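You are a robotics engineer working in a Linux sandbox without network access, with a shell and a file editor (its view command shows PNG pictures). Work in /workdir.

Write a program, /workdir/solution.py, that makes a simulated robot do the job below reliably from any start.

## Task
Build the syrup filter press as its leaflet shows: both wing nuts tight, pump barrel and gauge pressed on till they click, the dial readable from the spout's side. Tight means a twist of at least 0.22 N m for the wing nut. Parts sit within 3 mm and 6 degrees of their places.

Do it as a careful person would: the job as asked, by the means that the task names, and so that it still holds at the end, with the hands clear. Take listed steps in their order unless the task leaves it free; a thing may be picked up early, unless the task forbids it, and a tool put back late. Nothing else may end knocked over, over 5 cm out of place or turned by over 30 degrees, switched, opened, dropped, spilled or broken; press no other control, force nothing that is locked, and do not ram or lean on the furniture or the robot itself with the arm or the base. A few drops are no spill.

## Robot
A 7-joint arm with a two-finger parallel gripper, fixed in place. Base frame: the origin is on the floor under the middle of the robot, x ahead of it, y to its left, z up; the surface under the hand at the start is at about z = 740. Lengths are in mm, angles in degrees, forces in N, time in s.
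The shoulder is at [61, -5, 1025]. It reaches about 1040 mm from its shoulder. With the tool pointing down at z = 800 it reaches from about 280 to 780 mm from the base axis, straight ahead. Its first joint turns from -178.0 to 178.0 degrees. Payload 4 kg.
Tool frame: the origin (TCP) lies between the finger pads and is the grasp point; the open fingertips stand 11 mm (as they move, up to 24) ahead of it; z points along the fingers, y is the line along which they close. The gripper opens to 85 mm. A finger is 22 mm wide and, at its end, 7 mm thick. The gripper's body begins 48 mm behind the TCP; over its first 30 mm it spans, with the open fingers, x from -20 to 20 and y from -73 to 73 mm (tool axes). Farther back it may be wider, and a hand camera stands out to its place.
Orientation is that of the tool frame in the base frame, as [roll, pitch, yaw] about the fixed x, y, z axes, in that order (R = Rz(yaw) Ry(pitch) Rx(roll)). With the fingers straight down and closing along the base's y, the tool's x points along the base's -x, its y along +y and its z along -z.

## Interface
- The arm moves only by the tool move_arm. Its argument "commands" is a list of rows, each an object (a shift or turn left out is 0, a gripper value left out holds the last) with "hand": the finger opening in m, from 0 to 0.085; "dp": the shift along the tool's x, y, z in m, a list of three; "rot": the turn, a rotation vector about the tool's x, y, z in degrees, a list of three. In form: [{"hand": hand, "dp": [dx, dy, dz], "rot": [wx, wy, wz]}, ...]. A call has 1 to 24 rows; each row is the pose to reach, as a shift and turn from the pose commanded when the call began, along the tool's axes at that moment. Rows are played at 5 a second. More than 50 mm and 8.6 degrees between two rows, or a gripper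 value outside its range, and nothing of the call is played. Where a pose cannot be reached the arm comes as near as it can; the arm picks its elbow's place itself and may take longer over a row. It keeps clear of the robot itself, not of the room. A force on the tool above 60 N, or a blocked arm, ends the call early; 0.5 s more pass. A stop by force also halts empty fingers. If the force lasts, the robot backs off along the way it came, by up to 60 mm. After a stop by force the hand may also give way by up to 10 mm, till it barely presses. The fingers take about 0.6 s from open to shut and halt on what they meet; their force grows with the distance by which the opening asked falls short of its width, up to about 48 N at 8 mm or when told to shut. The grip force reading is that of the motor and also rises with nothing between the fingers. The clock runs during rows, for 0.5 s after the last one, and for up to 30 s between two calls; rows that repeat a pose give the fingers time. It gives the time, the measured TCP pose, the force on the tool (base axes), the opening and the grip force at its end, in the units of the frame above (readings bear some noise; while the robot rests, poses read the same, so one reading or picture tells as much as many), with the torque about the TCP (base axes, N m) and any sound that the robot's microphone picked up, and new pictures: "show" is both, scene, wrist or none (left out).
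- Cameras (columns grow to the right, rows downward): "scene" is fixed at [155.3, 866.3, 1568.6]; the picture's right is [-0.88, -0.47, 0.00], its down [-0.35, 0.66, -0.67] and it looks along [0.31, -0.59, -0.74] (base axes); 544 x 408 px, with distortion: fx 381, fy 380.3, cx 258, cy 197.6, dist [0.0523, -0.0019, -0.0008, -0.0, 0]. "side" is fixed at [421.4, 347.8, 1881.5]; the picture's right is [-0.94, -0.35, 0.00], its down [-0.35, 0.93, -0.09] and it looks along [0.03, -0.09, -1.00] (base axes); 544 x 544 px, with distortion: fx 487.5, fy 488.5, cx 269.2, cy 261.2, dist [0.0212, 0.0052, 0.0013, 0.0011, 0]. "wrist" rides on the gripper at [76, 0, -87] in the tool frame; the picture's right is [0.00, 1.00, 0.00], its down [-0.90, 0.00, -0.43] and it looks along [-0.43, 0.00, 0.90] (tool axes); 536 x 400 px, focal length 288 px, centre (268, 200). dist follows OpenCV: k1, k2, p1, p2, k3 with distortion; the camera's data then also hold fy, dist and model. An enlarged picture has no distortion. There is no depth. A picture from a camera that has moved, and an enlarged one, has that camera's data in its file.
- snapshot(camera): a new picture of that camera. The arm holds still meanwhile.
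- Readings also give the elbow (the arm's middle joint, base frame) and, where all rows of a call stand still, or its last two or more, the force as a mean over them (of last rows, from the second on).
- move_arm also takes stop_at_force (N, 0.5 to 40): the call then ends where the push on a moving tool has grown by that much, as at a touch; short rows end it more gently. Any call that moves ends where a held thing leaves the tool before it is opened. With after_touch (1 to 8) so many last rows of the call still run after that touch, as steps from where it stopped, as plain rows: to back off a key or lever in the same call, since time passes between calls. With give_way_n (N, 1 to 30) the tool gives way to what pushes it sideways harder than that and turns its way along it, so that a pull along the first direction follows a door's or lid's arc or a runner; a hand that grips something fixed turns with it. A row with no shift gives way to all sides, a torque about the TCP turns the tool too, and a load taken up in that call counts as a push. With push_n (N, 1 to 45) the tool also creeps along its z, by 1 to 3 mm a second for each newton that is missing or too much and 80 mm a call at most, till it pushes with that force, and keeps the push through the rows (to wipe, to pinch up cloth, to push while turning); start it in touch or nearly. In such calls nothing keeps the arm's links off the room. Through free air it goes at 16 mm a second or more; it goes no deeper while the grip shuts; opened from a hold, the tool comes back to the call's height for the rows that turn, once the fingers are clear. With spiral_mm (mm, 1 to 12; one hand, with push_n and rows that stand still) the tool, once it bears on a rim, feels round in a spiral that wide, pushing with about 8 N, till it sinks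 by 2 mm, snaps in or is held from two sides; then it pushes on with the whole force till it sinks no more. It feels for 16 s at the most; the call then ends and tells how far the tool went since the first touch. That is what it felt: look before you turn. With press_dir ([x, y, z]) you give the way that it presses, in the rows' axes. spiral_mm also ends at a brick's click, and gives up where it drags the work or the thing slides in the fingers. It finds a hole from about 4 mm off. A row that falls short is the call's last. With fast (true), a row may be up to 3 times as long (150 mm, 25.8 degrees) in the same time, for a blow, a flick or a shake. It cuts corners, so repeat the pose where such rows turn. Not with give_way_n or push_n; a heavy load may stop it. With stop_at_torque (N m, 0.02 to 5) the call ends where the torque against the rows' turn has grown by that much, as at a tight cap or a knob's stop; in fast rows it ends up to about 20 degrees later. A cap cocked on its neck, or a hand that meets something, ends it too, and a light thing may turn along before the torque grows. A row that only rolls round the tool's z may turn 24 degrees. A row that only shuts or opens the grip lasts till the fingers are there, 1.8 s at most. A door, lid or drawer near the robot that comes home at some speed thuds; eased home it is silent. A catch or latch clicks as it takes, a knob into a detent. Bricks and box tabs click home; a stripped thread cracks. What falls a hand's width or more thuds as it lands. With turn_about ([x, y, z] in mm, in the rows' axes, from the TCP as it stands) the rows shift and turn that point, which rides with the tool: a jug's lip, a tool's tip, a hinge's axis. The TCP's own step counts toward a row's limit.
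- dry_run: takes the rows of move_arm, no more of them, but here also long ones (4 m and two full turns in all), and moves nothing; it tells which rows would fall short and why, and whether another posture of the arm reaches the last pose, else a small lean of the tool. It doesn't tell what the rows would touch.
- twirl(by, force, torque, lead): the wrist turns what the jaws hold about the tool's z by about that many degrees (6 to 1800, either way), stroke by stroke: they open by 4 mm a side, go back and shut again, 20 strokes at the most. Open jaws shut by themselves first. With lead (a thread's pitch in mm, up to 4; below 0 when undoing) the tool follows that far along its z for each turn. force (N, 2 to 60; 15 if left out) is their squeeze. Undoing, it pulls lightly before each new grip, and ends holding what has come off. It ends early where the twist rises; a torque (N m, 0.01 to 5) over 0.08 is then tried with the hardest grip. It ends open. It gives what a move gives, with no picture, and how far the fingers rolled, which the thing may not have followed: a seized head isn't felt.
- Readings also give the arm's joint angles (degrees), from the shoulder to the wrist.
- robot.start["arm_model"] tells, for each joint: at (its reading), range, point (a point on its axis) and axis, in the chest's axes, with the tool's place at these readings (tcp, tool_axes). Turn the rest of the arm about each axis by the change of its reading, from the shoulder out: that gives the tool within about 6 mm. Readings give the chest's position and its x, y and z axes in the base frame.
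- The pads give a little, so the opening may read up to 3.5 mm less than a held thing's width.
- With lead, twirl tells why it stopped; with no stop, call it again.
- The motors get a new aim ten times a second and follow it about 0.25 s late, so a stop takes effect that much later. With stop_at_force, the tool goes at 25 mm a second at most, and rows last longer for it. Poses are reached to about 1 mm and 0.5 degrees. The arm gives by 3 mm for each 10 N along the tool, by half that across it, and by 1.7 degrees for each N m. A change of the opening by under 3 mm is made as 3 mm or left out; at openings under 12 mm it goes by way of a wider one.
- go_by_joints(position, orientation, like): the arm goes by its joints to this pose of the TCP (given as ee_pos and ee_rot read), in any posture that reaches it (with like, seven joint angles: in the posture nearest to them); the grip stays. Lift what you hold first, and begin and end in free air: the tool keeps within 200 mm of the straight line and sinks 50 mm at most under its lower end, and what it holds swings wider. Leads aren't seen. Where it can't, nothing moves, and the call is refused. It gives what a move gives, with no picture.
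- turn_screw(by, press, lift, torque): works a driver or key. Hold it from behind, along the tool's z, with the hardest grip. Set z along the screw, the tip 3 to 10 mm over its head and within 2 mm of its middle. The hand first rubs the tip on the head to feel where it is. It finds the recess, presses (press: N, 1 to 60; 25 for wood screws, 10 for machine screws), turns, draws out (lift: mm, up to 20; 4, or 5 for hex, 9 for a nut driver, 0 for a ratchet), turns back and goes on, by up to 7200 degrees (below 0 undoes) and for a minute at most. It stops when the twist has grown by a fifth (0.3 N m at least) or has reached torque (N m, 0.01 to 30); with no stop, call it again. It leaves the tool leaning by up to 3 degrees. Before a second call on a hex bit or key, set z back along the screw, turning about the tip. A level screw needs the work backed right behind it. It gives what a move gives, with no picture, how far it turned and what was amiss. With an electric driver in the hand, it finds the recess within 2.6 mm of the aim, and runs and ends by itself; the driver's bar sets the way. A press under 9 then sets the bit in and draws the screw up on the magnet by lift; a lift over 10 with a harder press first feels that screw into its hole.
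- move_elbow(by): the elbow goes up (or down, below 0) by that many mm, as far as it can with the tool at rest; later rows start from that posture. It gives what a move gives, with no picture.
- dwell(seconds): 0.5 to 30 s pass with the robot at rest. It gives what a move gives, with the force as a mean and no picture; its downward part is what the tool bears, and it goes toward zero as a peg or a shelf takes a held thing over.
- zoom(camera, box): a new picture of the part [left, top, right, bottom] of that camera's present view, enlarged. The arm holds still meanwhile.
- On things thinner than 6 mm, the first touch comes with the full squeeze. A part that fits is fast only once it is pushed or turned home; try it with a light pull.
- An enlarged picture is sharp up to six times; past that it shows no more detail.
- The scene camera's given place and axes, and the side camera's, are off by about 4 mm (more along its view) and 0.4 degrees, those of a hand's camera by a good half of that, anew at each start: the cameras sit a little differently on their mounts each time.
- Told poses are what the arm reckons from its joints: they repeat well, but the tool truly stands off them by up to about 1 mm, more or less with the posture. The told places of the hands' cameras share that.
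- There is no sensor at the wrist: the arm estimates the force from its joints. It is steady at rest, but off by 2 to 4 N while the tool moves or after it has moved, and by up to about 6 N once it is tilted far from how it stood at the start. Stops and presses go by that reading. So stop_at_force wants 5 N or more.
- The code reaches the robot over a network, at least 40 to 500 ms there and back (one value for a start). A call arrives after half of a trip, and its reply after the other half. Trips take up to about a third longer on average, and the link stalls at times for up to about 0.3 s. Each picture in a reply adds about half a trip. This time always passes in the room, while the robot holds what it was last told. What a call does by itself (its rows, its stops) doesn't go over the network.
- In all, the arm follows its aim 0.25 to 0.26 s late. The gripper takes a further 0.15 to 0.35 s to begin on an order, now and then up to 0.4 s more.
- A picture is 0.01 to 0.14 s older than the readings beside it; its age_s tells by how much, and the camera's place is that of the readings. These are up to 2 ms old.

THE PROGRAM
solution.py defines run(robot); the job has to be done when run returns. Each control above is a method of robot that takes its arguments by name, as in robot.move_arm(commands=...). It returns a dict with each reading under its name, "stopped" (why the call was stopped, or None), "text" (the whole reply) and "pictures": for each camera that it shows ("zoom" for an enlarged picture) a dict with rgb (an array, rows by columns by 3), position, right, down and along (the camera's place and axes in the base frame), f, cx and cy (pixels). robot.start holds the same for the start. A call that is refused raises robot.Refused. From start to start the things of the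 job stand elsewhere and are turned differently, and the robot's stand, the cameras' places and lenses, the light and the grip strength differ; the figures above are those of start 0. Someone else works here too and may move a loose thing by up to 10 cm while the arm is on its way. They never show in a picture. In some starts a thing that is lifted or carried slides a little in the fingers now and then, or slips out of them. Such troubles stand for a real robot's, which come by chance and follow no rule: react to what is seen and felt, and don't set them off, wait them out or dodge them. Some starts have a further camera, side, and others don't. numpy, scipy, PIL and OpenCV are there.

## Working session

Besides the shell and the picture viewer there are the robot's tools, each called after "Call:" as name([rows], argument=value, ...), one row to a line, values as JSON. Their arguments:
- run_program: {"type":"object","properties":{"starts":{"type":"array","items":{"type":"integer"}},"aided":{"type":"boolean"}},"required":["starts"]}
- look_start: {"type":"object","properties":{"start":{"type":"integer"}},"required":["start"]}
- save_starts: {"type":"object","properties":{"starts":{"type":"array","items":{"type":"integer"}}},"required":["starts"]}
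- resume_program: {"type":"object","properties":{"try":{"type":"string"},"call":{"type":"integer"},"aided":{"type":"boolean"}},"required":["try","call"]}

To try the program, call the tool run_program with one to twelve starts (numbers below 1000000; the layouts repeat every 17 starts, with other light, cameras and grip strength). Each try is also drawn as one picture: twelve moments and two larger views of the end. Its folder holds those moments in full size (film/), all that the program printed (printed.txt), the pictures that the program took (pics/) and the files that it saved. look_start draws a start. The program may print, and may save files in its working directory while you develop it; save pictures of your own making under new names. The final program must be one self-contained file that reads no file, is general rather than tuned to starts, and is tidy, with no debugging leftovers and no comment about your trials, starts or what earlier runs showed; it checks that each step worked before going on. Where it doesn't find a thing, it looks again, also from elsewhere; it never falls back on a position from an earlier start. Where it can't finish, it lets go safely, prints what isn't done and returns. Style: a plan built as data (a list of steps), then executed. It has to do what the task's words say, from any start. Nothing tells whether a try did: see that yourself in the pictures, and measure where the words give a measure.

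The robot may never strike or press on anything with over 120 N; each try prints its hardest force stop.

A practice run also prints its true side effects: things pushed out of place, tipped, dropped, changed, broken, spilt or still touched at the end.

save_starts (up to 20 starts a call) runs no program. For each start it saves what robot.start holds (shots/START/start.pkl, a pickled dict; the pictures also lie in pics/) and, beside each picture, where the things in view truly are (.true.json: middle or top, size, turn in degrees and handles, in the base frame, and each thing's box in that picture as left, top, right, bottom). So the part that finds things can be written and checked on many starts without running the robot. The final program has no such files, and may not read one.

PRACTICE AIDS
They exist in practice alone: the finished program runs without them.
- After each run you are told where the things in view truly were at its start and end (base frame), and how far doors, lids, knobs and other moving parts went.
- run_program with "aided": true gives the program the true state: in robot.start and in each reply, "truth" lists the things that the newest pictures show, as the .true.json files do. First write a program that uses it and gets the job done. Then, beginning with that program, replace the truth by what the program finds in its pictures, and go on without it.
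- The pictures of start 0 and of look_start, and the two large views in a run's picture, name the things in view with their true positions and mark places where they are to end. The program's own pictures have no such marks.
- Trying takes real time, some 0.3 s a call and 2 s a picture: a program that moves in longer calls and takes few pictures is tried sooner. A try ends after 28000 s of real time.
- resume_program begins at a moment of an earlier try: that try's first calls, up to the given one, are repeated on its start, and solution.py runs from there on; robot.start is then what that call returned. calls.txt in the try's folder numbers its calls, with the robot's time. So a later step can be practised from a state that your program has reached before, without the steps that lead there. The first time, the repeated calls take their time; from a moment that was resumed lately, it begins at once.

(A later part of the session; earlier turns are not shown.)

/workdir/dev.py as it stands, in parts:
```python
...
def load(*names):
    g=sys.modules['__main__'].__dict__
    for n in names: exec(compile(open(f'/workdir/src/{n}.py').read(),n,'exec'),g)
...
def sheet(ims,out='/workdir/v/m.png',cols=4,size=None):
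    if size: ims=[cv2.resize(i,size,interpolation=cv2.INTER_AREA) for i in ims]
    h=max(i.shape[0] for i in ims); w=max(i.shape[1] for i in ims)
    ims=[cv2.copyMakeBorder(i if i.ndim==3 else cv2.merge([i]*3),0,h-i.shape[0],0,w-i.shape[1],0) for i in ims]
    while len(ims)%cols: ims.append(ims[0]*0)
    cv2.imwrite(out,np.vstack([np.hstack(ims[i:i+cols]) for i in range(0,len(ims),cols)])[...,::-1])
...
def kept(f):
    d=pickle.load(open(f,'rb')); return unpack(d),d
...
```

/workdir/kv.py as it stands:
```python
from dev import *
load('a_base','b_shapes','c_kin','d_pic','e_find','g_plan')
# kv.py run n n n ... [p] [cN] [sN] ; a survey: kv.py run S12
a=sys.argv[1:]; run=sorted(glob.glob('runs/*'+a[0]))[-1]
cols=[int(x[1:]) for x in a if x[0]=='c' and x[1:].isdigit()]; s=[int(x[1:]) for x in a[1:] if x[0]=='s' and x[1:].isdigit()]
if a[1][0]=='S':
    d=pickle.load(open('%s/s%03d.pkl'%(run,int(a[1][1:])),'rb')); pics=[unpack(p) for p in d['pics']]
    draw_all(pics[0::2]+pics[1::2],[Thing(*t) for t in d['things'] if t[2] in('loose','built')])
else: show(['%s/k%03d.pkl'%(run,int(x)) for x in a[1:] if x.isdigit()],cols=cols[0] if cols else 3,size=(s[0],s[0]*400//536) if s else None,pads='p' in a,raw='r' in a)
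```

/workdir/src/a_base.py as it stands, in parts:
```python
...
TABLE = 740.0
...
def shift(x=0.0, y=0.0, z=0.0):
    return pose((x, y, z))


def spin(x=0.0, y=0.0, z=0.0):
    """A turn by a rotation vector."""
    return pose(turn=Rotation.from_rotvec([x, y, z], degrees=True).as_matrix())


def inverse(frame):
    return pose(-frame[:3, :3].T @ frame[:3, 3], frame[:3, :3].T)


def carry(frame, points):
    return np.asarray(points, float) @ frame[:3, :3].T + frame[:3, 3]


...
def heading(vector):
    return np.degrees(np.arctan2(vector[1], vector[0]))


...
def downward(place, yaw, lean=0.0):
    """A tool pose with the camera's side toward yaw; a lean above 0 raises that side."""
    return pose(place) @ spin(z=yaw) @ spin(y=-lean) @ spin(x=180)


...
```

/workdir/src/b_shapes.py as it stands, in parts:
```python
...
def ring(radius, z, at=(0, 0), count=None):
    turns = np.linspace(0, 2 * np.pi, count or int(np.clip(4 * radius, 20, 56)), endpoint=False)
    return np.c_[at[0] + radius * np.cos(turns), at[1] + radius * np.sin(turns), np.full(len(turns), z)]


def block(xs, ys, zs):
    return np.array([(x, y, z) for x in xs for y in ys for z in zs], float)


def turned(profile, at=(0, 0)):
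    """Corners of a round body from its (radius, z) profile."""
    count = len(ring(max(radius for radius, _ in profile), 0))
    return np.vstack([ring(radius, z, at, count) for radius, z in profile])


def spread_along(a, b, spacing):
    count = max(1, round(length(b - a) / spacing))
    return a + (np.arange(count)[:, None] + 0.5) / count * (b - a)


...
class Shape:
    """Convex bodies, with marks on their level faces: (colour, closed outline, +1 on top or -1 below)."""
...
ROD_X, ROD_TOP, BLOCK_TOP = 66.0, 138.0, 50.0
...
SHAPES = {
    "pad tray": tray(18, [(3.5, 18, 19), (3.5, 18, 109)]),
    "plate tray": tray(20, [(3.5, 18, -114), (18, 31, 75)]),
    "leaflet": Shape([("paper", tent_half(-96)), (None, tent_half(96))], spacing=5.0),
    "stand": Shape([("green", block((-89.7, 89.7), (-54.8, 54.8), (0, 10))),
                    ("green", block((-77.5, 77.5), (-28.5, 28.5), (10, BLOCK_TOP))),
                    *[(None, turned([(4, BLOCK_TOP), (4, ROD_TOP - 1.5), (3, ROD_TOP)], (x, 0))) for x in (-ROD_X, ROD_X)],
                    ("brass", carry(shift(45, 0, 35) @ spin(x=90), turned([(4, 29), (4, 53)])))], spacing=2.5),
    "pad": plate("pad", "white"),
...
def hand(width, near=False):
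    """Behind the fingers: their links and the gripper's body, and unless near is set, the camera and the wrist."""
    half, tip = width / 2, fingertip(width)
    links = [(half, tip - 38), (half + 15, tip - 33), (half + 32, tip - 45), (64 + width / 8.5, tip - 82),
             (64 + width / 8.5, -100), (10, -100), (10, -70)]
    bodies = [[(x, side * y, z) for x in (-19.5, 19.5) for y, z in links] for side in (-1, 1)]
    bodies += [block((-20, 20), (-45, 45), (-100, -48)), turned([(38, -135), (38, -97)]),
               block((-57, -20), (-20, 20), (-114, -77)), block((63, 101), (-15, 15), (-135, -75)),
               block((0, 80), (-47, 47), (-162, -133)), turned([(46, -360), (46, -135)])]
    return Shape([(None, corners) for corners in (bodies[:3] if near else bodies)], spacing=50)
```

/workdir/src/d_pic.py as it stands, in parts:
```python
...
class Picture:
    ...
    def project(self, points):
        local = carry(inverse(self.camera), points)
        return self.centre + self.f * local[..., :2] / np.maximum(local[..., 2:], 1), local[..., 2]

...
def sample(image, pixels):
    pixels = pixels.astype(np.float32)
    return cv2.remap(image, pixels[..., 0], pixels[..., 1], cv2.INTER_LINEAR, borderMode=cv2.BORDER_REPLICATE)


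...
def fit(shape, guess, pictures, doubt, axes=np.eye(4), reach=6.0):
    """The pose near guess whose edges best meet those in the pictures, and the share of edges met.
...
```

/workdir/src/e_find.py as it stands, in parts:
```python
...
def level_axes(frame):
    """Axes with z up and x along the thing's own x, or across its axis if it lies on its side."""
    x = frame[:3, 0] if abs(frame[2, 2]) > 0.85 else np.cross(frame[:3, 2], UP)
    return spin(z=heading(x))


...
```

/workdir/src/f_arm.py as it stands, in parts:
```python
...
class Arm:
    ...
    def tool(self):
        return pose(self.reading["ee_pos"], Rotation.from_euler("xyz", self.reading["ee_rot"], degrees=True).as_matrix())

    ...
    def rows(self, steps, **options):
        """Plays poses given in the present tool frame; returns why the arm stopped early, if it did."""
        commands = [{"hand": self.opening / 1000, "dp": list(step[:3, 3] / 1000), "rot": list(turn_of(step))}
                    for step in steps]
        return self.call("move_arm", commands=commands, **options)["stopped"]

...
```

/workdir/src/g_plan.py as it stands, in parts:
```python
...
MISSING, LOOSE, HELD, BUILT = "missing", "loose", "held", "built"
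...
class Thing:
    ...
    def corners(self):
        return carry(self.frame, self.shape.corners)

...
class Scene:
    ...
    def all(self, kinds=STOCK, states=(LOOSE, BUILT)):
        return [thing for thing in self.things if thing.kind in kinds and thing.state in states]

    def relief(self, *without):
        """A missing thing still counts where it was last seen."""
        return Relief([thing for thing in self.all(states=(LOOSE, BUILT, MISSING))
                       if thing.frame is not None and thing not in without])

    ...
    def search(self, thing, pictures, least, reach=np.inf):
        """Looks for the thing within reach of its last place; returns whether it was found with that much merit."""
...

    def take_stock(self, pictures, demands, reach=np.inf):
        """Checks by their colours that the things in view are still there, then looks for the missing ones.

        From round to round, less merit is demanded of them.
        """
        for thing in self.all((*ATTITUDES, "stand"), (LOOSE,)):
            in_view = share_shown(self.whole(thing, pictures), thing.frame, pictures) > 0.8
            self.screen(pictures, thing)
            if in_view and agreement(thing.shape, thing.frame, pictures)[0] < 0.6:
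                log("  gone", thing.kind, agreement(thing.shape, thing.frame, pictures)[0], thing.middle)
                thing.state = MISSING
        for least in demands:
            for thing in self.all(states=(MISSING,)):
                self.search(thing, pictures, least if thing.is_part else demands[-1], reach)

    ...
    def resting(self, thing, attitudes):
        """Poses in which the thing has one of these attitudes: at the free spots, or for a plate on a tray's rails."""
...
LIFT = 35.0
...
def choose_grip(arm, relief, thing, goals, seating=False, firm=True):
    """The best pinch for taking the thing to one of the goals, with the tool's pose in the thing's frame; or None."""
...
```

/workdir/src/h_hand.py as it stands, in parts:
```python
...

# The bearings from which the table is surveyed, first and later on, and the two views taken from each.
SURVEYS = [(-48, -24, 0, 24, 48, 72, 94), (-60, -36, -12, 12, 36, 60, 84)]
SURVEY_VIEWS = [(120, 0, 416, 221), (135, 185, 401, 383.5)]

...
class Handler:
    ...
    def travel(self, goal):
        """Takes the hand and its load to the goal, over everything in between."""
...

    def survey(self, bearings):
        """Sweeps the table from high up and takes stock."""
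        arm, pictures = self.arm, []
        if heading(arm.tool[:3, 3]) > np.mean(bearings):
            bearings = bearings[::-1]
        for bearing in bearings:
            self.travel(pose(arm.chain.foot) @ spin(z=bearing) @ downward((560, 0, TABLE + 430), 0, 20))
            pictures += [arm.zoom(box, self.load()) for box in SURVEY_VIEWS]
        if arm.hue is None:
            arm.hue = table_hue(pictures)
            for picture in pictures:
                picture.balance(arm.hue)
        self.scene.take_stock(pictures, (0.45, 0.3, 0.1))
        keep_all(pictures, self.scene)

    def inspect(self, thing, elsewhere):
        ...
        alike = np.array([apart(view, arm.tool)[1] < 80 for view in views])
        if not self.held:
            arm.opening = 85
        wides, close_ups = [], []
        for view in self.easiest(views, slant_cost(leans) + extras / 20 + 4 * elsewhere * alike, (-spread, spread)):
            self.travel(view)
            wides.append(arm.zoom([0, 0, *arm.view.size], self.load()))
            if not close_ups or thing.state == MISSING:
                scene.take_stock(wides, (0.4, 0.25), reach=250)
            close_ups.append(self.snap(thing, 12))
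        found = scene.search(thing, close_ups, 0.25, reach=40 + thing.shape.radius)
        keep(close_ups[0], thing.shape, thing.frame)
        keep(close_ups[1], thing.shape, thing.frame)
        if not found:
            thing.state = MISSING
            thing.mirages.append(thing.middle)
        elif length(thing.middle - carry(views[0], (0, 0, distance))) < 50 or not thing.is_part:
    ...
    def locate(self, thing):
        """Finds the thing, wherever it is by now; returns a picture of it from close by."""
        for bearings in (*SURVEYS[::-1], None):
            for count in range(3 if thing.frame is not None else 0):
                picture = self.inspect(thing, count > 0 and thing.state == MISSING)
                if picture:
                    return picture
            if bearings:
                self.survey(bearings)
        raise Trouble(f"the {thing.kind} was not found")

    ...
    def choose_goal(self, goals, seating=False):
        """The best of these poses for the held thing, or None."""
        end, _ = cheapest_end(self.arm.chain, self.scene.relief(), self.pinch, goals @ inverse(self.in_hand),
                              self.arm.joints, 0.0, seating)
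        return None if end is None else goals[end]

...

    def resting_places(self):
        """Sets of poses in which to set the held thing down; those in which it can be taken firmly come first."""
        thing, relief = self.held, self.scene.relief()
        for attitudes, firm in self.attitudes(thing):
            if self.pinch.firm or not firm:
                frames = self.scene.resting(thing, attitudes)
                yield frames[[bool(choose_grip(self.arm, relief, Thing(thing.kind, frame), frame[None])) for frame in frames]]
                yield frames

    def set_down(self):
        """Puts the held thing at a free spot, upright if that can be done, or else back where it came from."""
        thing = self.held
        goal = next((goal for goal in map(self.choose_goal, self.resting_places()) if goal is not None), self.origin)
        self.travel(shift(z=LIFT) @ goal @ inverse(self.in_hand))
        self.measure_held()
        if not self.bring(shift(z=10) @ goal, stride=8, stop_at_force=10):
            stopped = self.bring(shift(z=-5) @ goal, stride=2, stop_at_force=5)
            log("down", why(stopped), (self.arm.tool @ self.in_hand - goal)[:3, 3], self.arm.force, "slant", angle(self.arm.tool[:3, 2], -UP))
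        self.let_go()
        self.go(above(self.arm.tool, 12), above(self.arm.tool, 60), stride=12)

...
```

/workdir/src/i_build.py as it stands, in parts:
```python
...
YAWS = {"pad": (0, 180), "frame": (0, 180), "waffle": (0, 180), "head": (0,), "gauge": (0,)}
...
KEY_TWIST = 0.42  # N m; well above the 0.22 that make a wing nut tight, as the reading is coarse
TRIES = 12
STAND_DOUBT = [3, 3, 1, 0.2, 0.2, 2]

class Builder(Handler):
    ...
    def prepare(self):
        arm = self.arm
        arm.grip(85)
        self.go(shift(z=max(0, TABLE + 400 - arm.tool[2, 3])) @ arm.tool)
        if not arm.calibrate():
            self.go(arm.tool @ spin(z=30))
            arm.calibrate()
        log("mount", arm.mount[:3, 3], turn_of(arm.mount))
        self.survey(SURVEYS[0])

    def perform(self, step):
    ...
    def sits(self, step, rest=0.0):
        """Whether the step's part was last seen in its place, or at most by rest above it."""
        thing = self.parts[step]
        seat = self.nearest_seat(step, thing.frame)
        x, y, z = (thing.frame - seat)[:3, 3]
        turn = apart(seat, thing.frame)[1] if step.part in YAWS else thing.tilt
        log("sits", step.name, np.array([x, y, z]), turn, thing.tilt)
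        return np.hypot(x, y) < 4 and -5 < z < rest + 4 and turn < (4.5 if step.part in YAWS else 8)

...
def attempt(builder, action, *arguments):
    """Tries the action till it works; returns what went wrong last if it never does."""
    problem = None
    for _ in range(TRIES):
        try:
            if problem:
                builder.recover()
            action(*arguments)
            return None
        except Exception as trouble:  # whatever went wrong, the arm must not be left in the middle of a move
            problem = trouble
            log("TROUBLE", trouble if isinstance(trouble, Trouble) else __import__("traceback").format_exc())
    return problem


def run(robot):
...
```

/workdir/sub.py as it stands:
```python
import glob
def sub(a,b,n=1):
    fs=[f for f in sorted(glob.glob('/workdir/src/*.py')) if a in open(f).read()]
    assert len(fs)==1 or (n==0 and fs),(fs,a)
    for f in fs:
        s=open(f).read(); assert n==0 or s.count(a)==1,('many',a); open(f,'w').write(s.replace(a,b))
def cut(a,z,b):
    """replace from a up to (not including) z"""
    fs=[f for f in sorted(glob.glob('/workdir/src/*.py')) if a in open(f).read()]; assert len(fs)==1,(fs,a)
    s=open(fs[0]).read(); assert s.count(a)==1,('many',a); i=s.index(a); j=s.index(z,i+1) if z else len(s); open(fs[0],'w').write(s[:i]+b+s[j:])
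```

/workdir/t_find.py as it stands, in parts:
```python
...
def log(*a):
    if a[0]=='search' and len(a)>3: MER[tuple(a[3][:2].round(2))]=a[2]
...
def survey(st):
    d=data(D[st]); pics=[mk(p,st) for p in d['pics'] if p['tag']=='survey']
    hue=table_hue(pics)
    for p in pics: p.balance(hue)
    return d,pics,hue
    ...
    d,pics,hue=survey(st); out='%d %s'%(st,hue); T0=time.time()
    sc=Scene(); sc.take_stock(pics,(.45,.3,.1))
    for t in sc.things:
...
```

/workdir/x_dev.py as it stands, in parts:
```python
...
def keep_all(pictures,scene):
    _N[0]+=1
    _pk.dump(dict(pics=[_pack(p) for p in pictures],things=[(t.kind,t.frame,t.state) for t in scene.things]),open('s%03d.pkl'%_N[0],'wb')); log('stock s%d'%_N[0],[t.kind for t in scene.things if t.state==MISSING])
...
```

View /workdir/v/m.png

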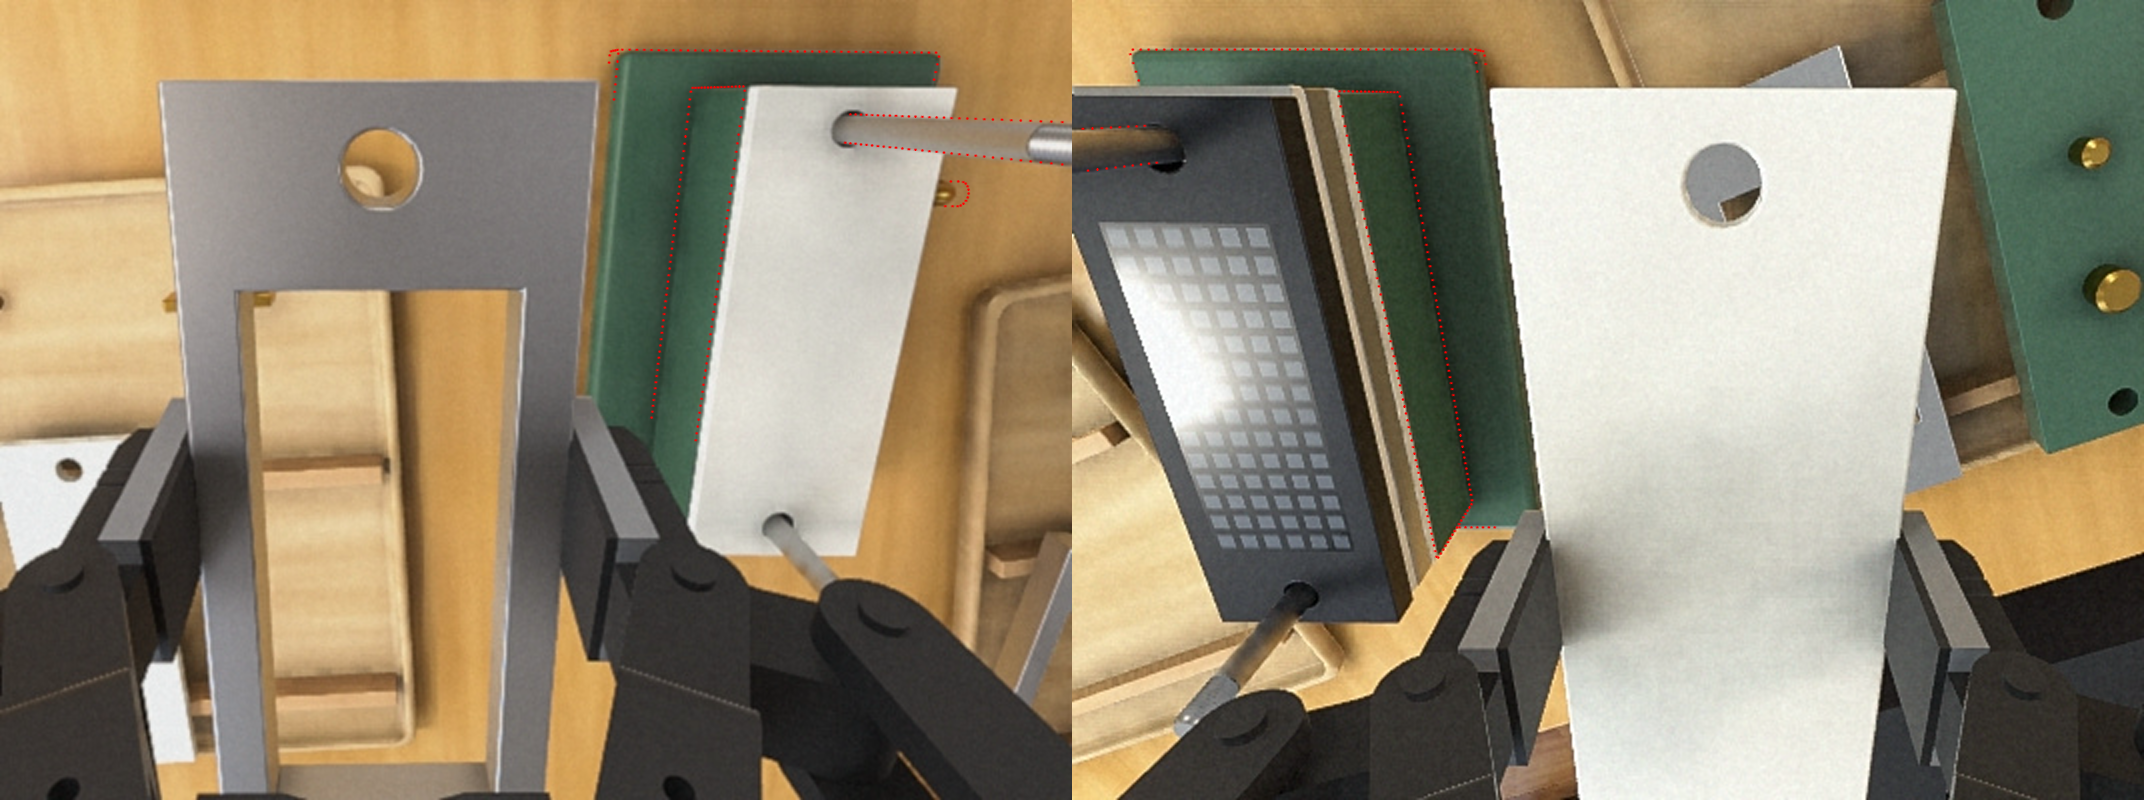

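```bash
cd /workdir; export OMP_NUM_THREADS=1; cat > /tmp/t9.py <<'EOF'
import sys; sys.path.insert(0,'/workdir')
from dev import *
load('a_base','b_shapes','c_kin','d_pic','e_find','g_plan')
import json
D=pickle.load(open('/tmp/stand.pkl','rb'))[::2]
def prep(f,extra=False):
    p,d=kept(f); p.screens=p.hand+[(SHAPES[k],F,m_) for k,F,m_ in d['screens'] if k!='stand']+([(SHAPES[d['kind']],d['frame'],.8)] if extra else []); return p
C=[(prep(f0),[prep(f,True) for f in fs],F) for f0,fs,F in D]
def rounded(xs,ys,zs,r):
    ball=turned([(r*np.cos(t),r*np.sin(t)) for t in np.radians([-75,-45,-15,15,45,75])])
    return (block(xs,ys,zs)[:,None]+ball).reshape(-1,3)
def mk(X=90,Y=55,r=3,bx=77.5,by=29,sp=45,H=10):
    ball=np.vstack([ring(r*np.cos(t)+1e-3,r*np.sin(t),count=12) for t in np.radians([-90,-60,-30,0,30,60,90])])
    base=(block((-X+r,X-r),(-Y+r,Y-r),(r,H-r))[:,None]+ball).reshape(-1,3)
    return Shape([("green",base),("green", block((-bx,bx), (-by,by), (H, BLOCK_TOP))),
        *[(None, turned([(4, BLOCK_TOP), (4, ROD_TOP - 1.5), (3, ROD_TOP)], (x, 0))) for x in (-ROD_X, ROD_X)],
        ("brass", carry(shift(45, 0, 35) @ spin(x=90), turned([(4, 29), (4, sp)])))], spacing=2.5)
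def ev(sh):
    R=[]
    for p,P,F in C:
        F1,q1=fit(sh,F,P,[3,3,1,.2,.2,2],level_axes(F)); F1z=F1[2,3]; F1=F1.copy(); F1[2,3]=740
        F2,q2=fit(sh,F1,[p],[3,3,.01,.01,.01,2],level_axes(F)); side=np.sign(carry(inverse(F),p.camera[:3,3])[1])
        R.append([q1,q2,F1z-740,(inverse(F1)@F2)[0,3],(inverse(F1)@F2)[1,3]*side])
    R=np.array(R); return 'q %.3f %.3f z %.2f  dx %.2f+-%.2f dy %.2f+-%.2f'%(*R.mean(0)[:3],R[:,3].mean(),R[:,3].std(),R[:,4].mean(),R[:,4].std())
if __name__=='__main__':
  print('old',ev(SHAPES['stand']))
  for kw in eval(sys.argv[1]): print(kw,ev(mk(**kw)),flush=True)
EOF
python3 /tmp/t9.py "[{},dict(r=2),dict(r=4),dict(by=28.5),dict(by=29.5),dict(by=30),dict(sp=50),dict(X=89.7,Y=54.7),dict(bx=77)]"
```

```text
old q 0.736 0.635 z 0.34  dx 0.00+-0.34 dy -0.75+-1.34
{} q 0.713 0.635 z 1.50  dx -0.06+-0.35 dy -1.06+-1.24
{'r': 2} q 0.711 0.635 z 0.91  dx -0.06+-0.36 dy -1.11+-1.23
{'r': 4} q 0.711 0.623 z 2.06  dx -0.07+-0.31 dy -0.90+-1.25
{'by': 28.5} q 0.713 0.658 z 1.35  dx -0.07+-0.34 dy -1.06+-0.98
{'by': 29.5} q 0.673 0.626 z 1.54  dx -0.05+-0.33 dy -1.24+-1.50
{'by': 30} q 0.637 0.613 z 1.44  dx -0.01+-0.31 dy -1.47+-1.81
{'sp': 50} q 0.711 0.636 z 1.48  dx -0.07+-0.35 dy -1.06+-1.25
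{'X': 89.7, 'Y': 54.7} q 0.711 0.621 z 2.18  dx -0.03+-0.41 dy -0.96+-1.26
{'bx': 77} q 0.714 0.632 z 1.49  dx -0.11+-0.38 dy -1.01+-1.27
```

```bash
cd /workdir; export OMP_NUM_THREADS=1; cat > /tmp/t10.py <<'EOF'
import sys; sys.path.insert(0,'/workdir')
from dev import *
load('a_base','b_shapes','c_kin','d_pic','e_find','g_plan')
D=pickle.load(open('/tmp/stand.pkl','rb')); rows=[]
for f0,fs,F in D:
  for f in [f0]+fs:
    p,d=kept(f); F=F.copy(); F[2,3]=740; e=carry(inverse(F),p.camera[:3,3]); sx=np.sign(e[0])
    for side in (-1,1):
        ys=np.arange(15,70,.05); xs=sx*np.arange(60,74,1.0)
        g=block(xs,side*ys,[10]).reshape(len(xs),len(ys),3)
        im=sample(p.rgb,p.project(carry(F,g))[0]).mean(0)
        rows.append(((side*e[1]-40)/(e[2]-10),im))
rows.sort(key=lambda r:r[0]); rows=[r for r in rows if r[0]>-.35]
im=np.repeat(np.uint8(np.clip((np.array([r[1] for r in rows])/255)**.6*255,0,255)),3,0).copy()
for y in range(20,70,5): im[::4,int((y-15)/.05)]=(255,0,0); cv2.putText(im,str(y),(int((y-15)/.05)-8,12),0,.5,(0,0,255),1)
for i in range(0,len(rows),15): cv2.putText(im,'%.2f'%rows[i][0],(0,i*3+8),0,.5,(255,0,0),1)
sheet([im],cols=1)
EOF
python3 /tmp/t10.py
```

```text
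(no output)
```

View /workdir/v/m.png

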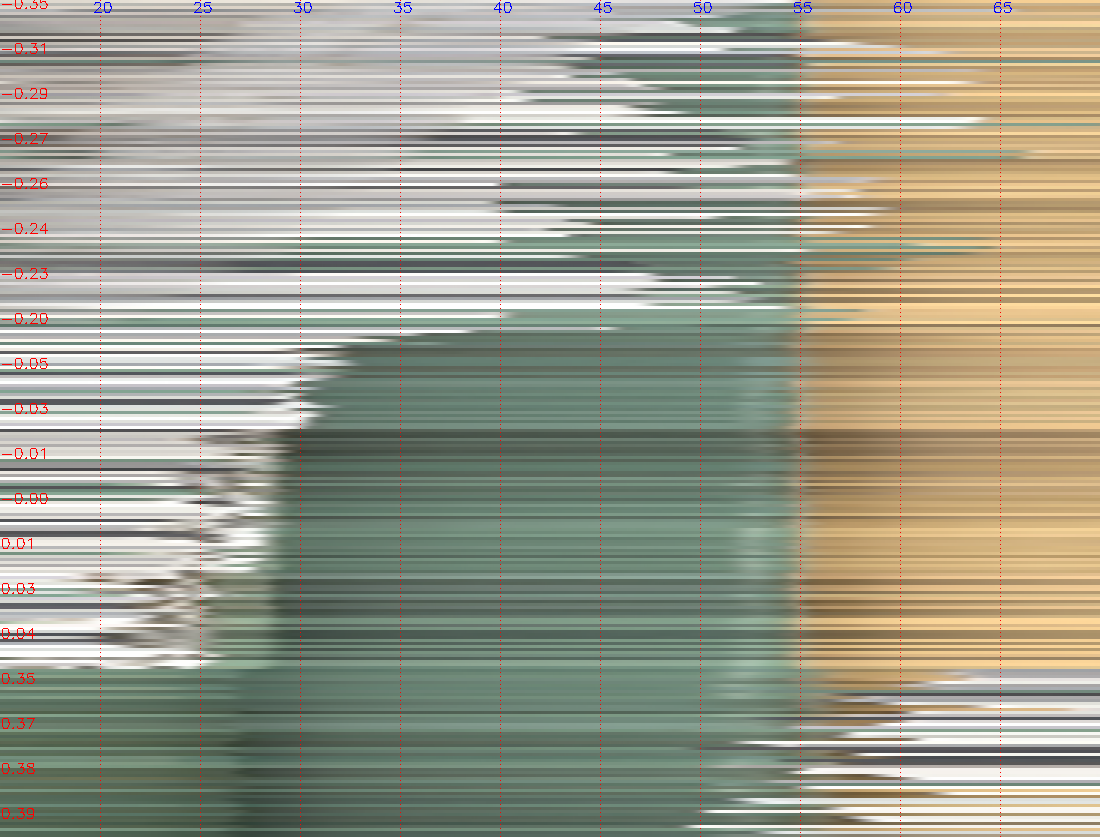

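```bash
cd /workdir; export OMP_NUM_THREADS=1; sed -i 's/sp=45,H=10)/sp=47,H=10,B=0)/; s/(r,H-r)/(B+r,H-r)/' /tmp/t9.py; (python3 /tmp/t9.py "[dict(H=12),dict(H=13),dict(H=14),dict(H=15),dict(H=14,r=2),dict(H=14,r=4)]" > /tmp/o1 &  python3 /tmp/t9.py "[dict(H=14,B=3),dict(H=13,B=3),dict(H=14,by=28.6),dict(H=14,by=28.6,X=89.6,Y=54.6),dict(H=13,by=28.6,bx=77.2)]" > /tmp/o2; wait); cat /tmp/o1 /tmp/o2
```

```text
old q 0.736 0.635 z 0.34  dx 0.00+-0.34 dy -0.75+-1.34
{'H': 12} q 0.735 0.688 z 0.20  dx -0.01+-0.31 dy -0.92+-1.05
{'H': 13} q 0.733 0.681 z -0.44  dx -0.01+-0.31 dy -0.63+-0.99
{'H': 14} q 0.721 0.658 z -1.03  dx 0.02+-0.31 dy -0.38+-0.90
{'H': 15} q 0.706 0.643 z -1.55  dx 0.03+-0.32 dy -0.19+-0.69
{'H': 14, 'r': 2} q 0.692 0.636 z -1.41  dx 0.05+-0.32 dy -0.34+-1.05
{'H': 14, 'r': 4} q 0.744 0.681 z -0.48  dx 0.03+-0.30 dy -0.29+-0.68
old q 0.736 0.635 z 0.34  dx 0.00+-0.34 dy -0.75+-1.34
{'H': 14, 'B': 3} q 0.720 0.658 z -1.04  dx 0.03+-0.31 dy -0.22+-0.71
{'H': 13, 'B': 3} q 0.733 0.669 z -0.44  dx 0.00+-0.30 dy -0.40+-0.86
{'H': 14, 'by': 28.6} q 0.720 0.671 z -1.12  dx 0.02+-0.32 dy -0.16+-0.73
{'H': 14, 'by': 28.6, 'X': 89.6, 'Y': 54.6} q 0.747 0.698 z -0.20  dx -0.01+-0.30 dy -0.01+-0.46
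{'H': 13, 'by': 28.6, 'bx': 77.2} q 0.734 0.693 z -0.52  dx -0.02+-0.35 dy -0.26+-0.72
```

```bash
cd /workdir; export OMP_NUM_THREADS=1; (python3 /tmp/t9.py "[dict(H=14,r=4,by=28.6,X=89.8,Y=54.8),dict(H=14,r=5,by=28.6,X=89.9,Y=54.9),dict(H=14,r=4,by=28.7,X=89.8,Y=54.8,bx=77.2),dict(H=14,r=4,by=28.7,X=89.8,Y=54.8,B=2),dict(H=14,r=4,by=28.7,X=89.8,Y=54.8,bx=78)]" > /tmp/o1 &  python3 /tmp/t9.py "[dict(H=14,r=3.5,by=28.4,X=89.7,Y=54.7),dict(H=14,r=3.5,by=28.7,X=89.7,Y=54.7,B=1),dict(H=13,r=3.5,by=28.6,X=89.7,Y=54.7),dict(H=14,r=4,by=28.7,X=89.8,Y=54.8,sp=52),dict(H=14,r=4,by=28.7,X=89.8,Y=54.8,sp=42)]" > /tmp/o2; wait); cat /tmp/o1 /tmp/o2
```

```text
old q 0.736 0.635 z 0.34  dx 0.00+-0.34 dy -0.75+-1.34
{'H': 14, 'r': 4, 'by': 28.6, 'X': 89.8, 'Y': 54.8} q 0.755 0.709 z -0.04  dx -0.01+-0.29 dy -0.04+-0.42
{'H': 14, 'r': 5, 'by': 28.6, 'X': 89.9, 'Y': 54.9} q 0.747 0.710 z 0.35  dx -0.03+-0.28 dy -0.07+-0.39
{'H': 14, 'r': 4, 'by': 28.7, 'X': 89.8, 'Y': 54.8, 'bx': 77.2} q 0.759 0.711 z -0.04  dx -0.03+-0.31 dy -0.10+-0.43
{'H': 14, 'r': 4, 'by': 28.7, 'X': 89.8, 'Y': 54.8, 'B': 2} q 0.759 0.706 z -0.04  dx -0.01+-0.28 dy -0.04+-0.40
{'H': 14, 'r': 4, 'by': 28.7, 'X': 89.8, 'Y': 54.8, 'bx': 78} q 0.757 0.688 z -0.04  dx -0.03+-0.31 dy -0.20+-0.55
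old q 0.736 0.635 z 0.34  dx 0.00+-0.34 dy -0.75+-1.34
{'H': 14, 'r': 3.5, 'by': 28.4, 'X': 89.7, 'Y': 54.7} q 0.747 0.714 z -0.12  dx -0.02+-0.29 dy 0.12+-0.48
{'H': 14, 'r': 3.5, 'by': 28.7, 'X': 89.7, 'Y': 54.7, 'B': 1} q 0.756 0.702 z -0.12  dx -0.01+-0.29 dy -0.06+-0.42
{'H': 13, 'r': 3.5, 'by': 28.6, 'X': 89.7, 'Y': 54.7} q 0.751 0.710 z 0.54  dx -0.04+-0.30 dy -0.34+-0.54
{'H': 14, 'r': 4, 'by': 28.7, 'X': 89.8, 'Y': 54.8, 'sp': 52} q 0.750 0.701 z -0.05  dx -0.01+-0.28 dy -0.10+-0.45
{'H': 14, 'r': 4, 'by': 28.7, 'X': 89.8, 'Y': 54.8, 'sp': 42} q 0.754 0.701 z -0.05  dx -0.01+-0.29 dy -0.10+-0.45
```

```bash
cd /workdir; export OMP_NUM_THREADS=1; cat > /tmp/e3.py <<'EOF'
import sys; sys.path.insert(0,'/workdir')
from sub import *
sub('''def spread_along(a, b, spacing):''','''def rounded(corners, radius):
    """Corners of a body that is grown by the radius all round."""
    ball = np.vstack([ring(radius * np.cos(turn), radius * np.sin(turn), count=12) for turn in np.radians(range(-90, 91, 30))])
    points = (corners[:, None] + ball).reshape(-1, 3)
    return points[ConvexHull(points).vertices]


def spread_along(a, b, spacing):''')
sub('''Shape([("green", block((-89.7, 89.7), (-54.8, 54.8), (0, 10))),
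                    ("green", block((-77.5, 77.5), (-28.5, 28.5), (10, BLOCK_TOP))),''','''Shape([("green", rounded(block((-85.8, 85.8), (-50.8, 50.8), (4, 10)), 4)),
                    ("green", block((-77.3, 77.3), (-28.6, 28.6), (14, BLOCK_TOP))),''')
sub("turned([(4, 29), (4, 53)])","turned([(4, 29), (4, 49)])")
sub('''        return np.hypot(x, y) < 4 and -5 < z < rest + 4 and turn < (4.5 if step.part in YAWS else 8)''',
'''        return np.hypot(x, y) < 4 and -5 < z < rest + 4 and turn < (8 if step.part not in YAWS else 3.5 if rest else 6)''')
sub('''    bodies += [block((-20, 20), (-45, 45), (-100, -48)), turned''','''    bodies += [block((-20, 20), (-45, 45), (-100, -53 if near else -48)), turned''')
EOF
python3 /tmp/e3.py; cat > /tmp/t11.py <<'EOF'
import json,glob,numpy as np
for s in range(17):
    T={}
    for f in glob.glob('/workdir/shots/%d/pics/*.true.json'%s):
        d=json.load(open(f)); d=d if isinstance(d,list) else d.get('things',d)
        for t in d: T[(t['name'],tuple(np.round(t.get('centre') or t.get('middle') or t.get('top'),0)))]=t
    P=np.array([k[1] for k in T if any(w in k[0] for w in ('pad','frame','plate','nut','gauge','pump','stand')) and 'tray' not in k[0] and 'leaf' not in k[0]])
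    r=np.hypot(P[:,0],P[:,1]); b=np.degrees(np.arctan2(P[:,1],P[:,0])); print(s,len(P),'r %.0f..%.0f'%(r.min(),r.max()),'b %.0f..%.0f'%(b.min(),b.max()))
EOF
python3 /tmp/t11.py; python3 kv.py 022_start62 S1
```

```text
0 14 r 368..840 b -20..57
1 14 r 379..713 b -31..58
2 14 r 379..761 b -30..54
3 14 r 526..834 b 9..88
4 14 r 519..841 b 16..88
5 14 r 495..746 b -0..87
6 14 r 438..692 b -36..49
7 14 r 437..780 b 13..94
8 14 r 427..750 b 15..94
9 14 r 483..738 b -2..88
10 14 r 425..796 b -36..54
11 14 r 326..749 b -25..60
12 14 r 389..824 b -27..57
13 14 r 421..853 b -33..51
14 14 r 479..789 b -22..51
15 14 r 494..767 b 0..88
16 14 r 412..717 b -49..49
```

View /workdir/v/m.png

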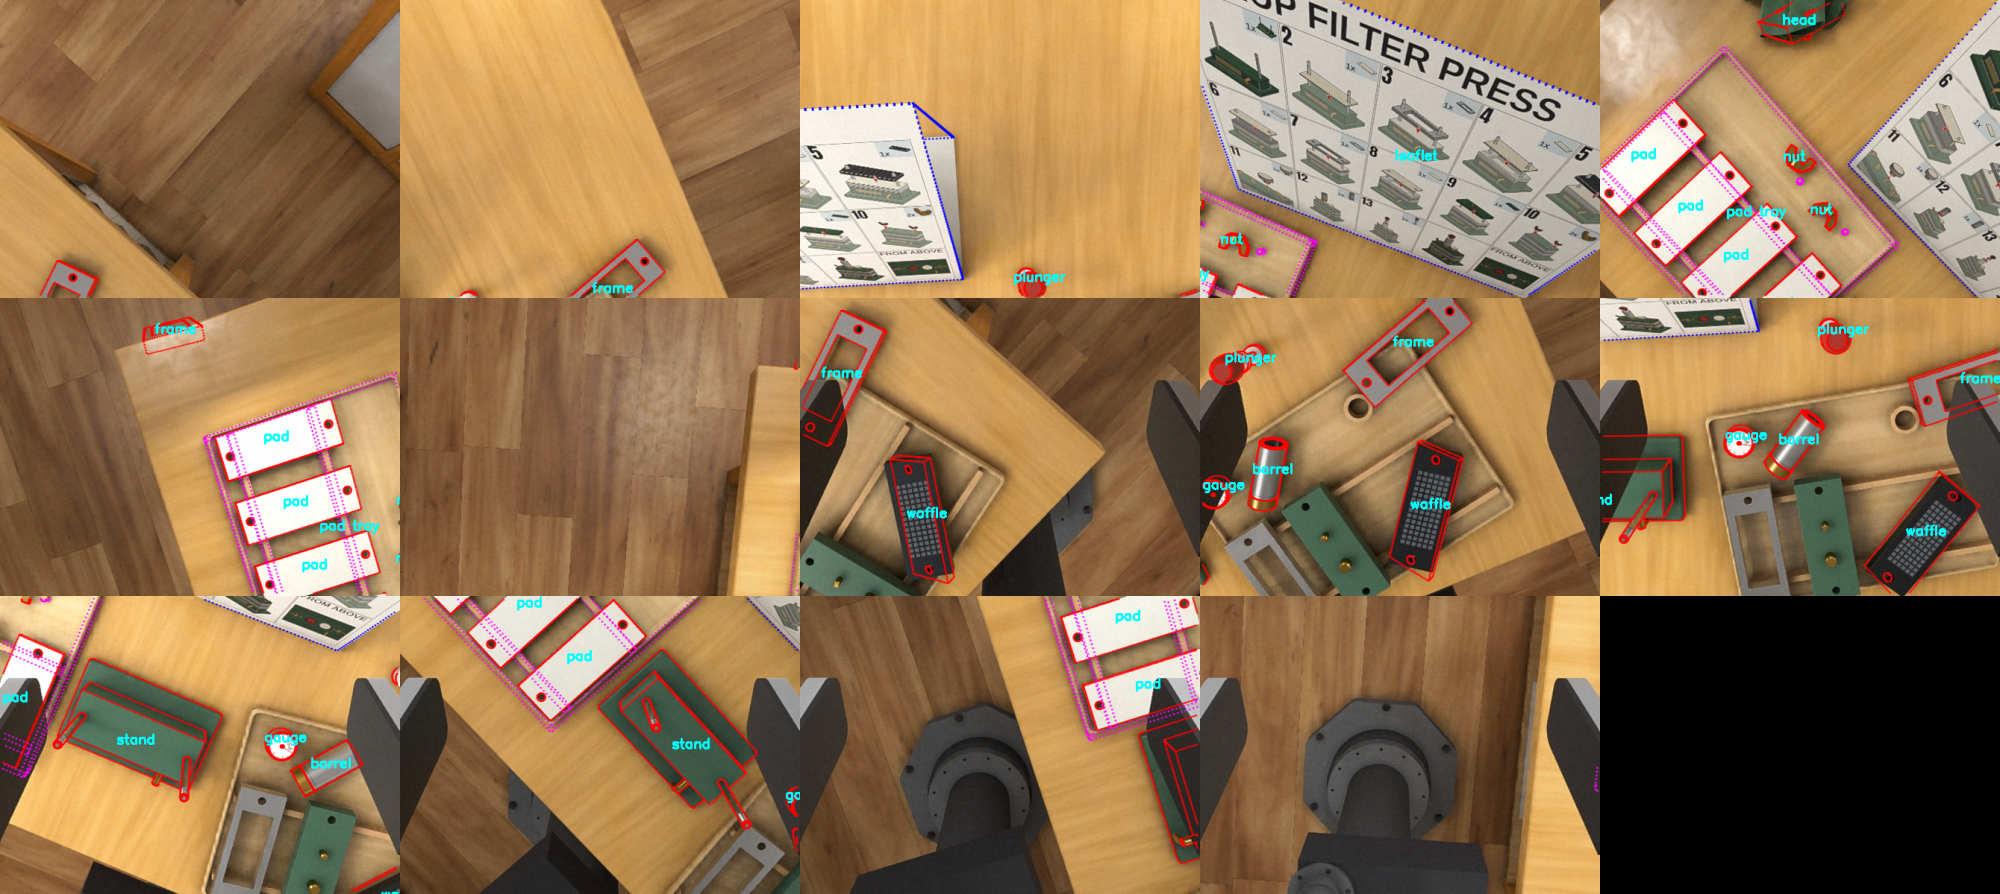

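```bash
cd /workdir; for d in runs/022_* runs/021_*; do echo $(basename $d) $(awk '/stock s/{exit} /search/{k=$3; m=$4; if($4=="tray"){k=$3"T";m=$5} if(m<0.5) printf "%s:%s ",k,m}' $d/log.txt); done
```

```text
022_start51 frame:0.27 gauge:0.48 padT:0.36 plateT:0.27 frame:0.27 frame:0.27
022_start52 stand:0.47 frame:0.43 barrel:0.43 padT:0.34 plateT:0.23 frame:0.43 barrel:0.43
022_start53 padT:0.33 plateT:0.36
022_start54 leaflet:0.38 barrel:0.48 gauge:0.47 padT:0.32 plateT:0.38
022_start55 leaflet:0.37 gauge:0.46 padT:0.36 plateT:0.26
022_start56 stand:0.49 padT:0.42 plateT:0.38
022_start57 padT:0.36 plateT:0.38
022_start58 barrel:0.48 gauge:0.43 padT:0.36 plateT:0.32 gauge:0.43
022_start59 barrel:0.45 padT:0.41 plateT:0.41
022_start60 gauge:0.46 padT:0.34 plateT:0.36
022_start61 barrel:0.49 nut:0.37 padT:0.38 plateT:0.32 nut:0.37
022_start62 head:0.22 waffle:0.29 frame:0.12 barrel:0.45 gauge:0.47 padT:0.34 plateT:0.02 head:0.22 waffle:0.29 frame:0.12 plateT:0.02 head:0.22 waffle:0.29 frame:0.10 plateT:0.04
021_start45 stand:0.49 head:0.28 frame:0.12 barrel:0.32 padT:0.37 plateT:0.03 head:0.28 frame:0.12 barrel:0.32 plateT:0.03 head:0.28 frame:0.12 plateT:0.36
021_start46 stand:0.48 plunger:0.47 barrel:0.48 gauge:0.49 nut:0.37 padT:0.37 plateT:0.30 nut:0.37
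021_start47 barrel:0.43 padT:0.40 plateT:0.32 barrel:0.43
021_start48 barrel:0.39 padT:0.40 plateT:0.29 barrel:0.39
021_start49 barrel:0.46 gauge:0.42 padT:0.36 plateT:0.34 gauge:0.43
021_start50 stand:0.46 frame:0.48 plunger:0.49 barrel:0.41 gauge:0.44 padT:0.34 plateT:0.34 barrel:0.41 gauge:0.45
```

```bash
cd /workdir; export OMP_NUM_THREADS=1; cat > /tmp/e4.py <<'EOF'
import sys; sys.path.insert(0,'/workdir')
from sub import *
cut('''# The bearings from which the table is surveyed''','''SURVEY_VIEWS =''','''# The arcs from which the table is surveyed, as (radius, bearings), and the two views taken at each bearing.
SURVEYS = [(525, range(-48, 97, 24)), (440, range(-60, 109, 24)), (610, range(-54, 103, 22))]
''')
cut('''    def survey(self, bearings):''','''        if heading(arm.tool[:3, 3]) > np.mean''','''    def survey(self, radius, bearings):
        """Sweeps the table from high up and takes stock; returns the pictures."""
        arm, pictures = self.arm, []
''')
sub("downward((560, 0, TABLE + 430), 0, 20)","downward((radius, 0, TABLE + 430), 0, 20)")
sub('''        self.scene.take_stock(pictures, (0.45, 0.3, 0.1))
        keep_all(pictures, self.scene)
''','''        self.scene.take_stock(pictures)
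        keep_all(pictures, self.scene)
        return pictures
''')
sub("scene.take_stock(wides, (0.4, 0.25), reach=250)","scene.take_stock(wides, reach=250)")
sub("def take_stock(self, pictures, demands, reach=np.inf):","def take_stock(self, pictures, reach=np.inf):")
sub('''        for least in demands:
            for thing in self.all(states=(MISSING,)):
                self.search(thing, pictures, least if thing.is_part else demands[-1], reach)''','''        for least in (0.42, 0.25):
            for thing in self.all(states=(MISSING,)):
                self.search(thing, pictures, least if thing.is_part else least / 2, reach)''')
sub('''        for bearings in (*SURVEYS[::-1], None):''','''        for arc in (*SURVEYS[::-1], None):''')
sub('''            if bearings:
                self.survey(bearings)
''','''            if arc:
                pictures = self.survey(*arc)
                if thing.state == MISSING:  # even a faint likeness is worth a closer look
                    self.scene.search(thing, pictures, 0.02)
''')
sub('''        self.survey(SURVEYS[0])
''','''        for arc in SURVEYS:
            if self.scene.all(states=(MISSING,)):
                self.survey(*arc)
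''')
cut('''    def resting_places(self):''','''        self.travel(shift(z=LIFT) @ goal @ inverse(self.in_hand))''','''    def is_handy(self, thing):
        """Whether a firm grip can take the thing on from its pose, to an attitude that is of use."""
        return any(choose_grip(self.arm, self.scene.relief(), thing, self.scene.resting(thing, attitudes))
                   for attitudes, firm in self.attitudes(thing) if firm or thing.tilt < 30)

    def resting_place(self):
        """A pose for the held thing at a free spot, upright and handy if that can be done; or else where it came from."""
        thing = self.held
        for attitudes, firm in self.attitudes(thing):
            frames, awkward = self.scene.resting(thing, attitudes), []
            while (self.pinch.firm or not firm) and (goal := self.choose_goal(frames)) is not None:
                if self.is_handy(Thing(thing.kind, goal)):
                    return goal
                awkward.append(goal)
                frames = frames[(frames != goal).any((1, 2))]
            if awkward:
                return awkward[0]
        return self.origin

    def set_down(self):
        goal = self.resting_place()
''')
sub('''    problem = None
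    for _ in range(TRIES):
        try:''','''    problem, deadline = None, builder.arm.reading["clock"] + PATIENCE
    for _ in range(TRIES):
        try:''')
sub('''            log("TROUBLE", trouble if isinstance(trouble, Trouble) else __import__("traceback").format_exc())
''','''            log("TROUBLE", trouble if isinstance(trouble, Trouble) else __import__("traceback").format_exc())
        if builder.arm.reading["clock"] > deadline:
            break
''')
sub("TRIES = 12\n","TRIES, PATIENCE = 15, 2400  # how often, and for how many seconds, a step is tried\n")
EOF
python3 /tmp/e4.py; sed -i 's/sc.take_stock(pics,(.45,.3,.1))/sc.take_stock(pics)/' t_find.py; (python3 t_find.py 0 1 3 5 6 7 > /tmp/o1 & python3 t_find.py 8 9 10 13 14 15 > /tmp/o2; wait); cat /tmp/o1 /tmp/o2; cat t_plan.py | head -30
```

```text
0 [ 0.26 -0.46]
  gauge      m0.52 d[-2.5 -4.   6.5] yaw -159 tilt 25/0
  nut        m0.27 d[ 2.4 -2.4  5.4] yaw 174 tilt 55/0 total 91
1 [ 0.29 -0.56]
  barrel     m0.45 d[ 1.  -0.6  8.5] yaw 1 tilt 92/90
  gauge      m0.53 d[ 1.8 -1.5  6.4] yaw -140 tilt 2/0 total 78
3 [ 0.22 -0.45]
  nut        m0.66 d[-1.6 -2.7  7.8] yaw 1 tilt 93/90 total 72
5 [ 0.24 -0.48]
  pad        m0.67 d[ 4.5  3.2 18.5] yaw -0 tilt 16/0
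  waffle     m0.68 d[-1.7 -1.7 -6.3] yaw -0 tilt 2/0
  nut        m0.42 d[1.3 1.  0.9] yaw -178 tilt 8/0 total 87
6 [ 0.25 -0.5 ]
  pad        m0.69 d[-2.1  0.7  7.3] yaw 0 tilt 5/0 total 94
7 [ 0.26 -0.47]
  pad        m0.80 d[-1.6 -1.4  5.4] yaw -0 tilt 9/0
  waffle     m0.50 d[ -6.5   0.2 -10.9] yaw 0 tilt 8/0
  frame      m0.56 d[-2.8 -1.4 -4.8] yaw 180 tilt 3/10
  gauge      m0.58 d[-3.3 -3.4  1.3] yaw 17 tilt 10/0 total 78
8 [ 0.29 -0.5 ]
  waffle     m0.56 d[ 1.5 -2.2  1.6] yaw -180 tilt 36/0 total 79
9 [ 0.25 -0.49]
  pad        m0.72 d[-3.5 -1.  19.1] yaw -180 tilt 12/0
  waffle     m0.60 d[-3.5  0.2 -9. ] yaw 180 tilt 2/0 total 79
10 [ 0.24 -0.48]
  pad        m0.65 d[-0.7  1.7 -1. ] yaw -0 tilt 22/0
  pad        m0.73 d[0.2 1.9 4.8] yaw 180 tilt 9/0
  pad        m0.74 d[-1.7  1.2  5.6] yaw -0 tilt 10/0
  plunger    m0.62 d[ 1.4  2.7 -6.3] yaw 79 tilt 0/0
  barrel     m0.50 d[2.5 3.  9.8] yaw 0 tilt 89/90
  nut        m0.38 d[ 1.1  0.5 -6.4] yaw 1 tilt 2/0 total 78
13 [ 0.25 -0.49]
  pad        m0.76 d[ 1.5 -0.8  8.1] yaw 180 tilt 2/0
  pad        m0.60 d[ 2.  -0.2  1. ] yaw -0 tilt 19/0
  pad        m0.74 d[ 1.1 -0.3  7. ] yaw 180 tilt 3/0
  pad        m0.68 d[ 2.2  0.1 11.7] yaw -0 tilt 6/0
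  gauge      m0.49 d[-2.3  0.9  0.7] yaw 161 tilt 18/0
  nut        m0.62 d[-0.7 -2.6 11.2] yaw 1 tilt 90/90 total 90
14 [ 0.3  -0.53]
  pad        m0.78 d[ 2.9  3.7 10.2] yaw 0 tilt 3/0
  pad        m0.57 d[4.8 4.6 0.4] yaw -0 tilt 8/0
  pad        m0.58 d[ 3.1  5.7 13.2] yaw -0 tilt 5/0
  barrel     m0.47 d[ 4.4 -0.5  8.9] yaw -1 tilt 85/90
  gauge      m0.50 d[ 0.6  2.7 -1. ] yaw 45 tilt 16/0 total 83
15 [ 0.26 -0.48]
  nut        m0.55 d[-1.6 -2.   7.3] yaw -2 tilt 86/90 total 93
from dev import *
load('a_base','b_shapes','c_kin','d_pic','e_find','f_arm','g_plan','h_hand','i_build')
import json
def log(*a): pass
def keep(*a): pass
class FakeArm: pass
def world(i):
    seen={}
    for f in glob.glob(f'shots/{i}/pics/*.true.json'):
        for t in json.load(open(f))['things']: seen[(t['name'],tuple(t['centre']))]=t
    out=[]
    for t in seen.values():
        k={'press plate tray':'plate tray','filter pad tray':'pad tray'}.get(t['name'],NAMES[t['name']])
        out.append(Thing(k,pose(t['centre'])@spin(z=t['yaw'])@spin(x=90 if t['tilt']>60 else 0)@pose(-SHAPES[k].middle),LOOSE))
        if k=='frame' and t['tilt']>2: out[-1].frame[2,3]=max(out[-1].frame[2,3],760)
    pads=[t for t in out if t.kind=='pad']
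    if not any(t.kind=='pad tray' for t in out):
        c=np.mean([t.middle for t in pads],0); R=pads[0].frame[:3,:3]
        best=None
        for turn in (90,-90):
            T=pose([c[0],c[1],740],R)@spin(z=turn)@shift(y=42)
            d=min(length((t.middle-carry(T,(0,88,0)))[:2]) for t in out if t.kind=='nut')
            if best is None or d<best[0]: best=d,T
        out.append(Thing('pad tray',best[1],LOOSE))
    st=pickle.load(open(f'shots/{i}/start.pkl','rb'))
    b=Builder.__new__(Builder); b.scene=Scene(); b.held=b.pinch=b.in_hand=None; b.parts={}
    for t in b.scene.things:
        c=[u for u in out if u.kind==t.kind]
        if c: t.frame,t.state=c[0].frame,LOOSE; out.remove(c[0])
    b.arm=FakeArm(); b.arm.chain=Chain(st); b.arm.joints=np.array(st['joint angles'])
```

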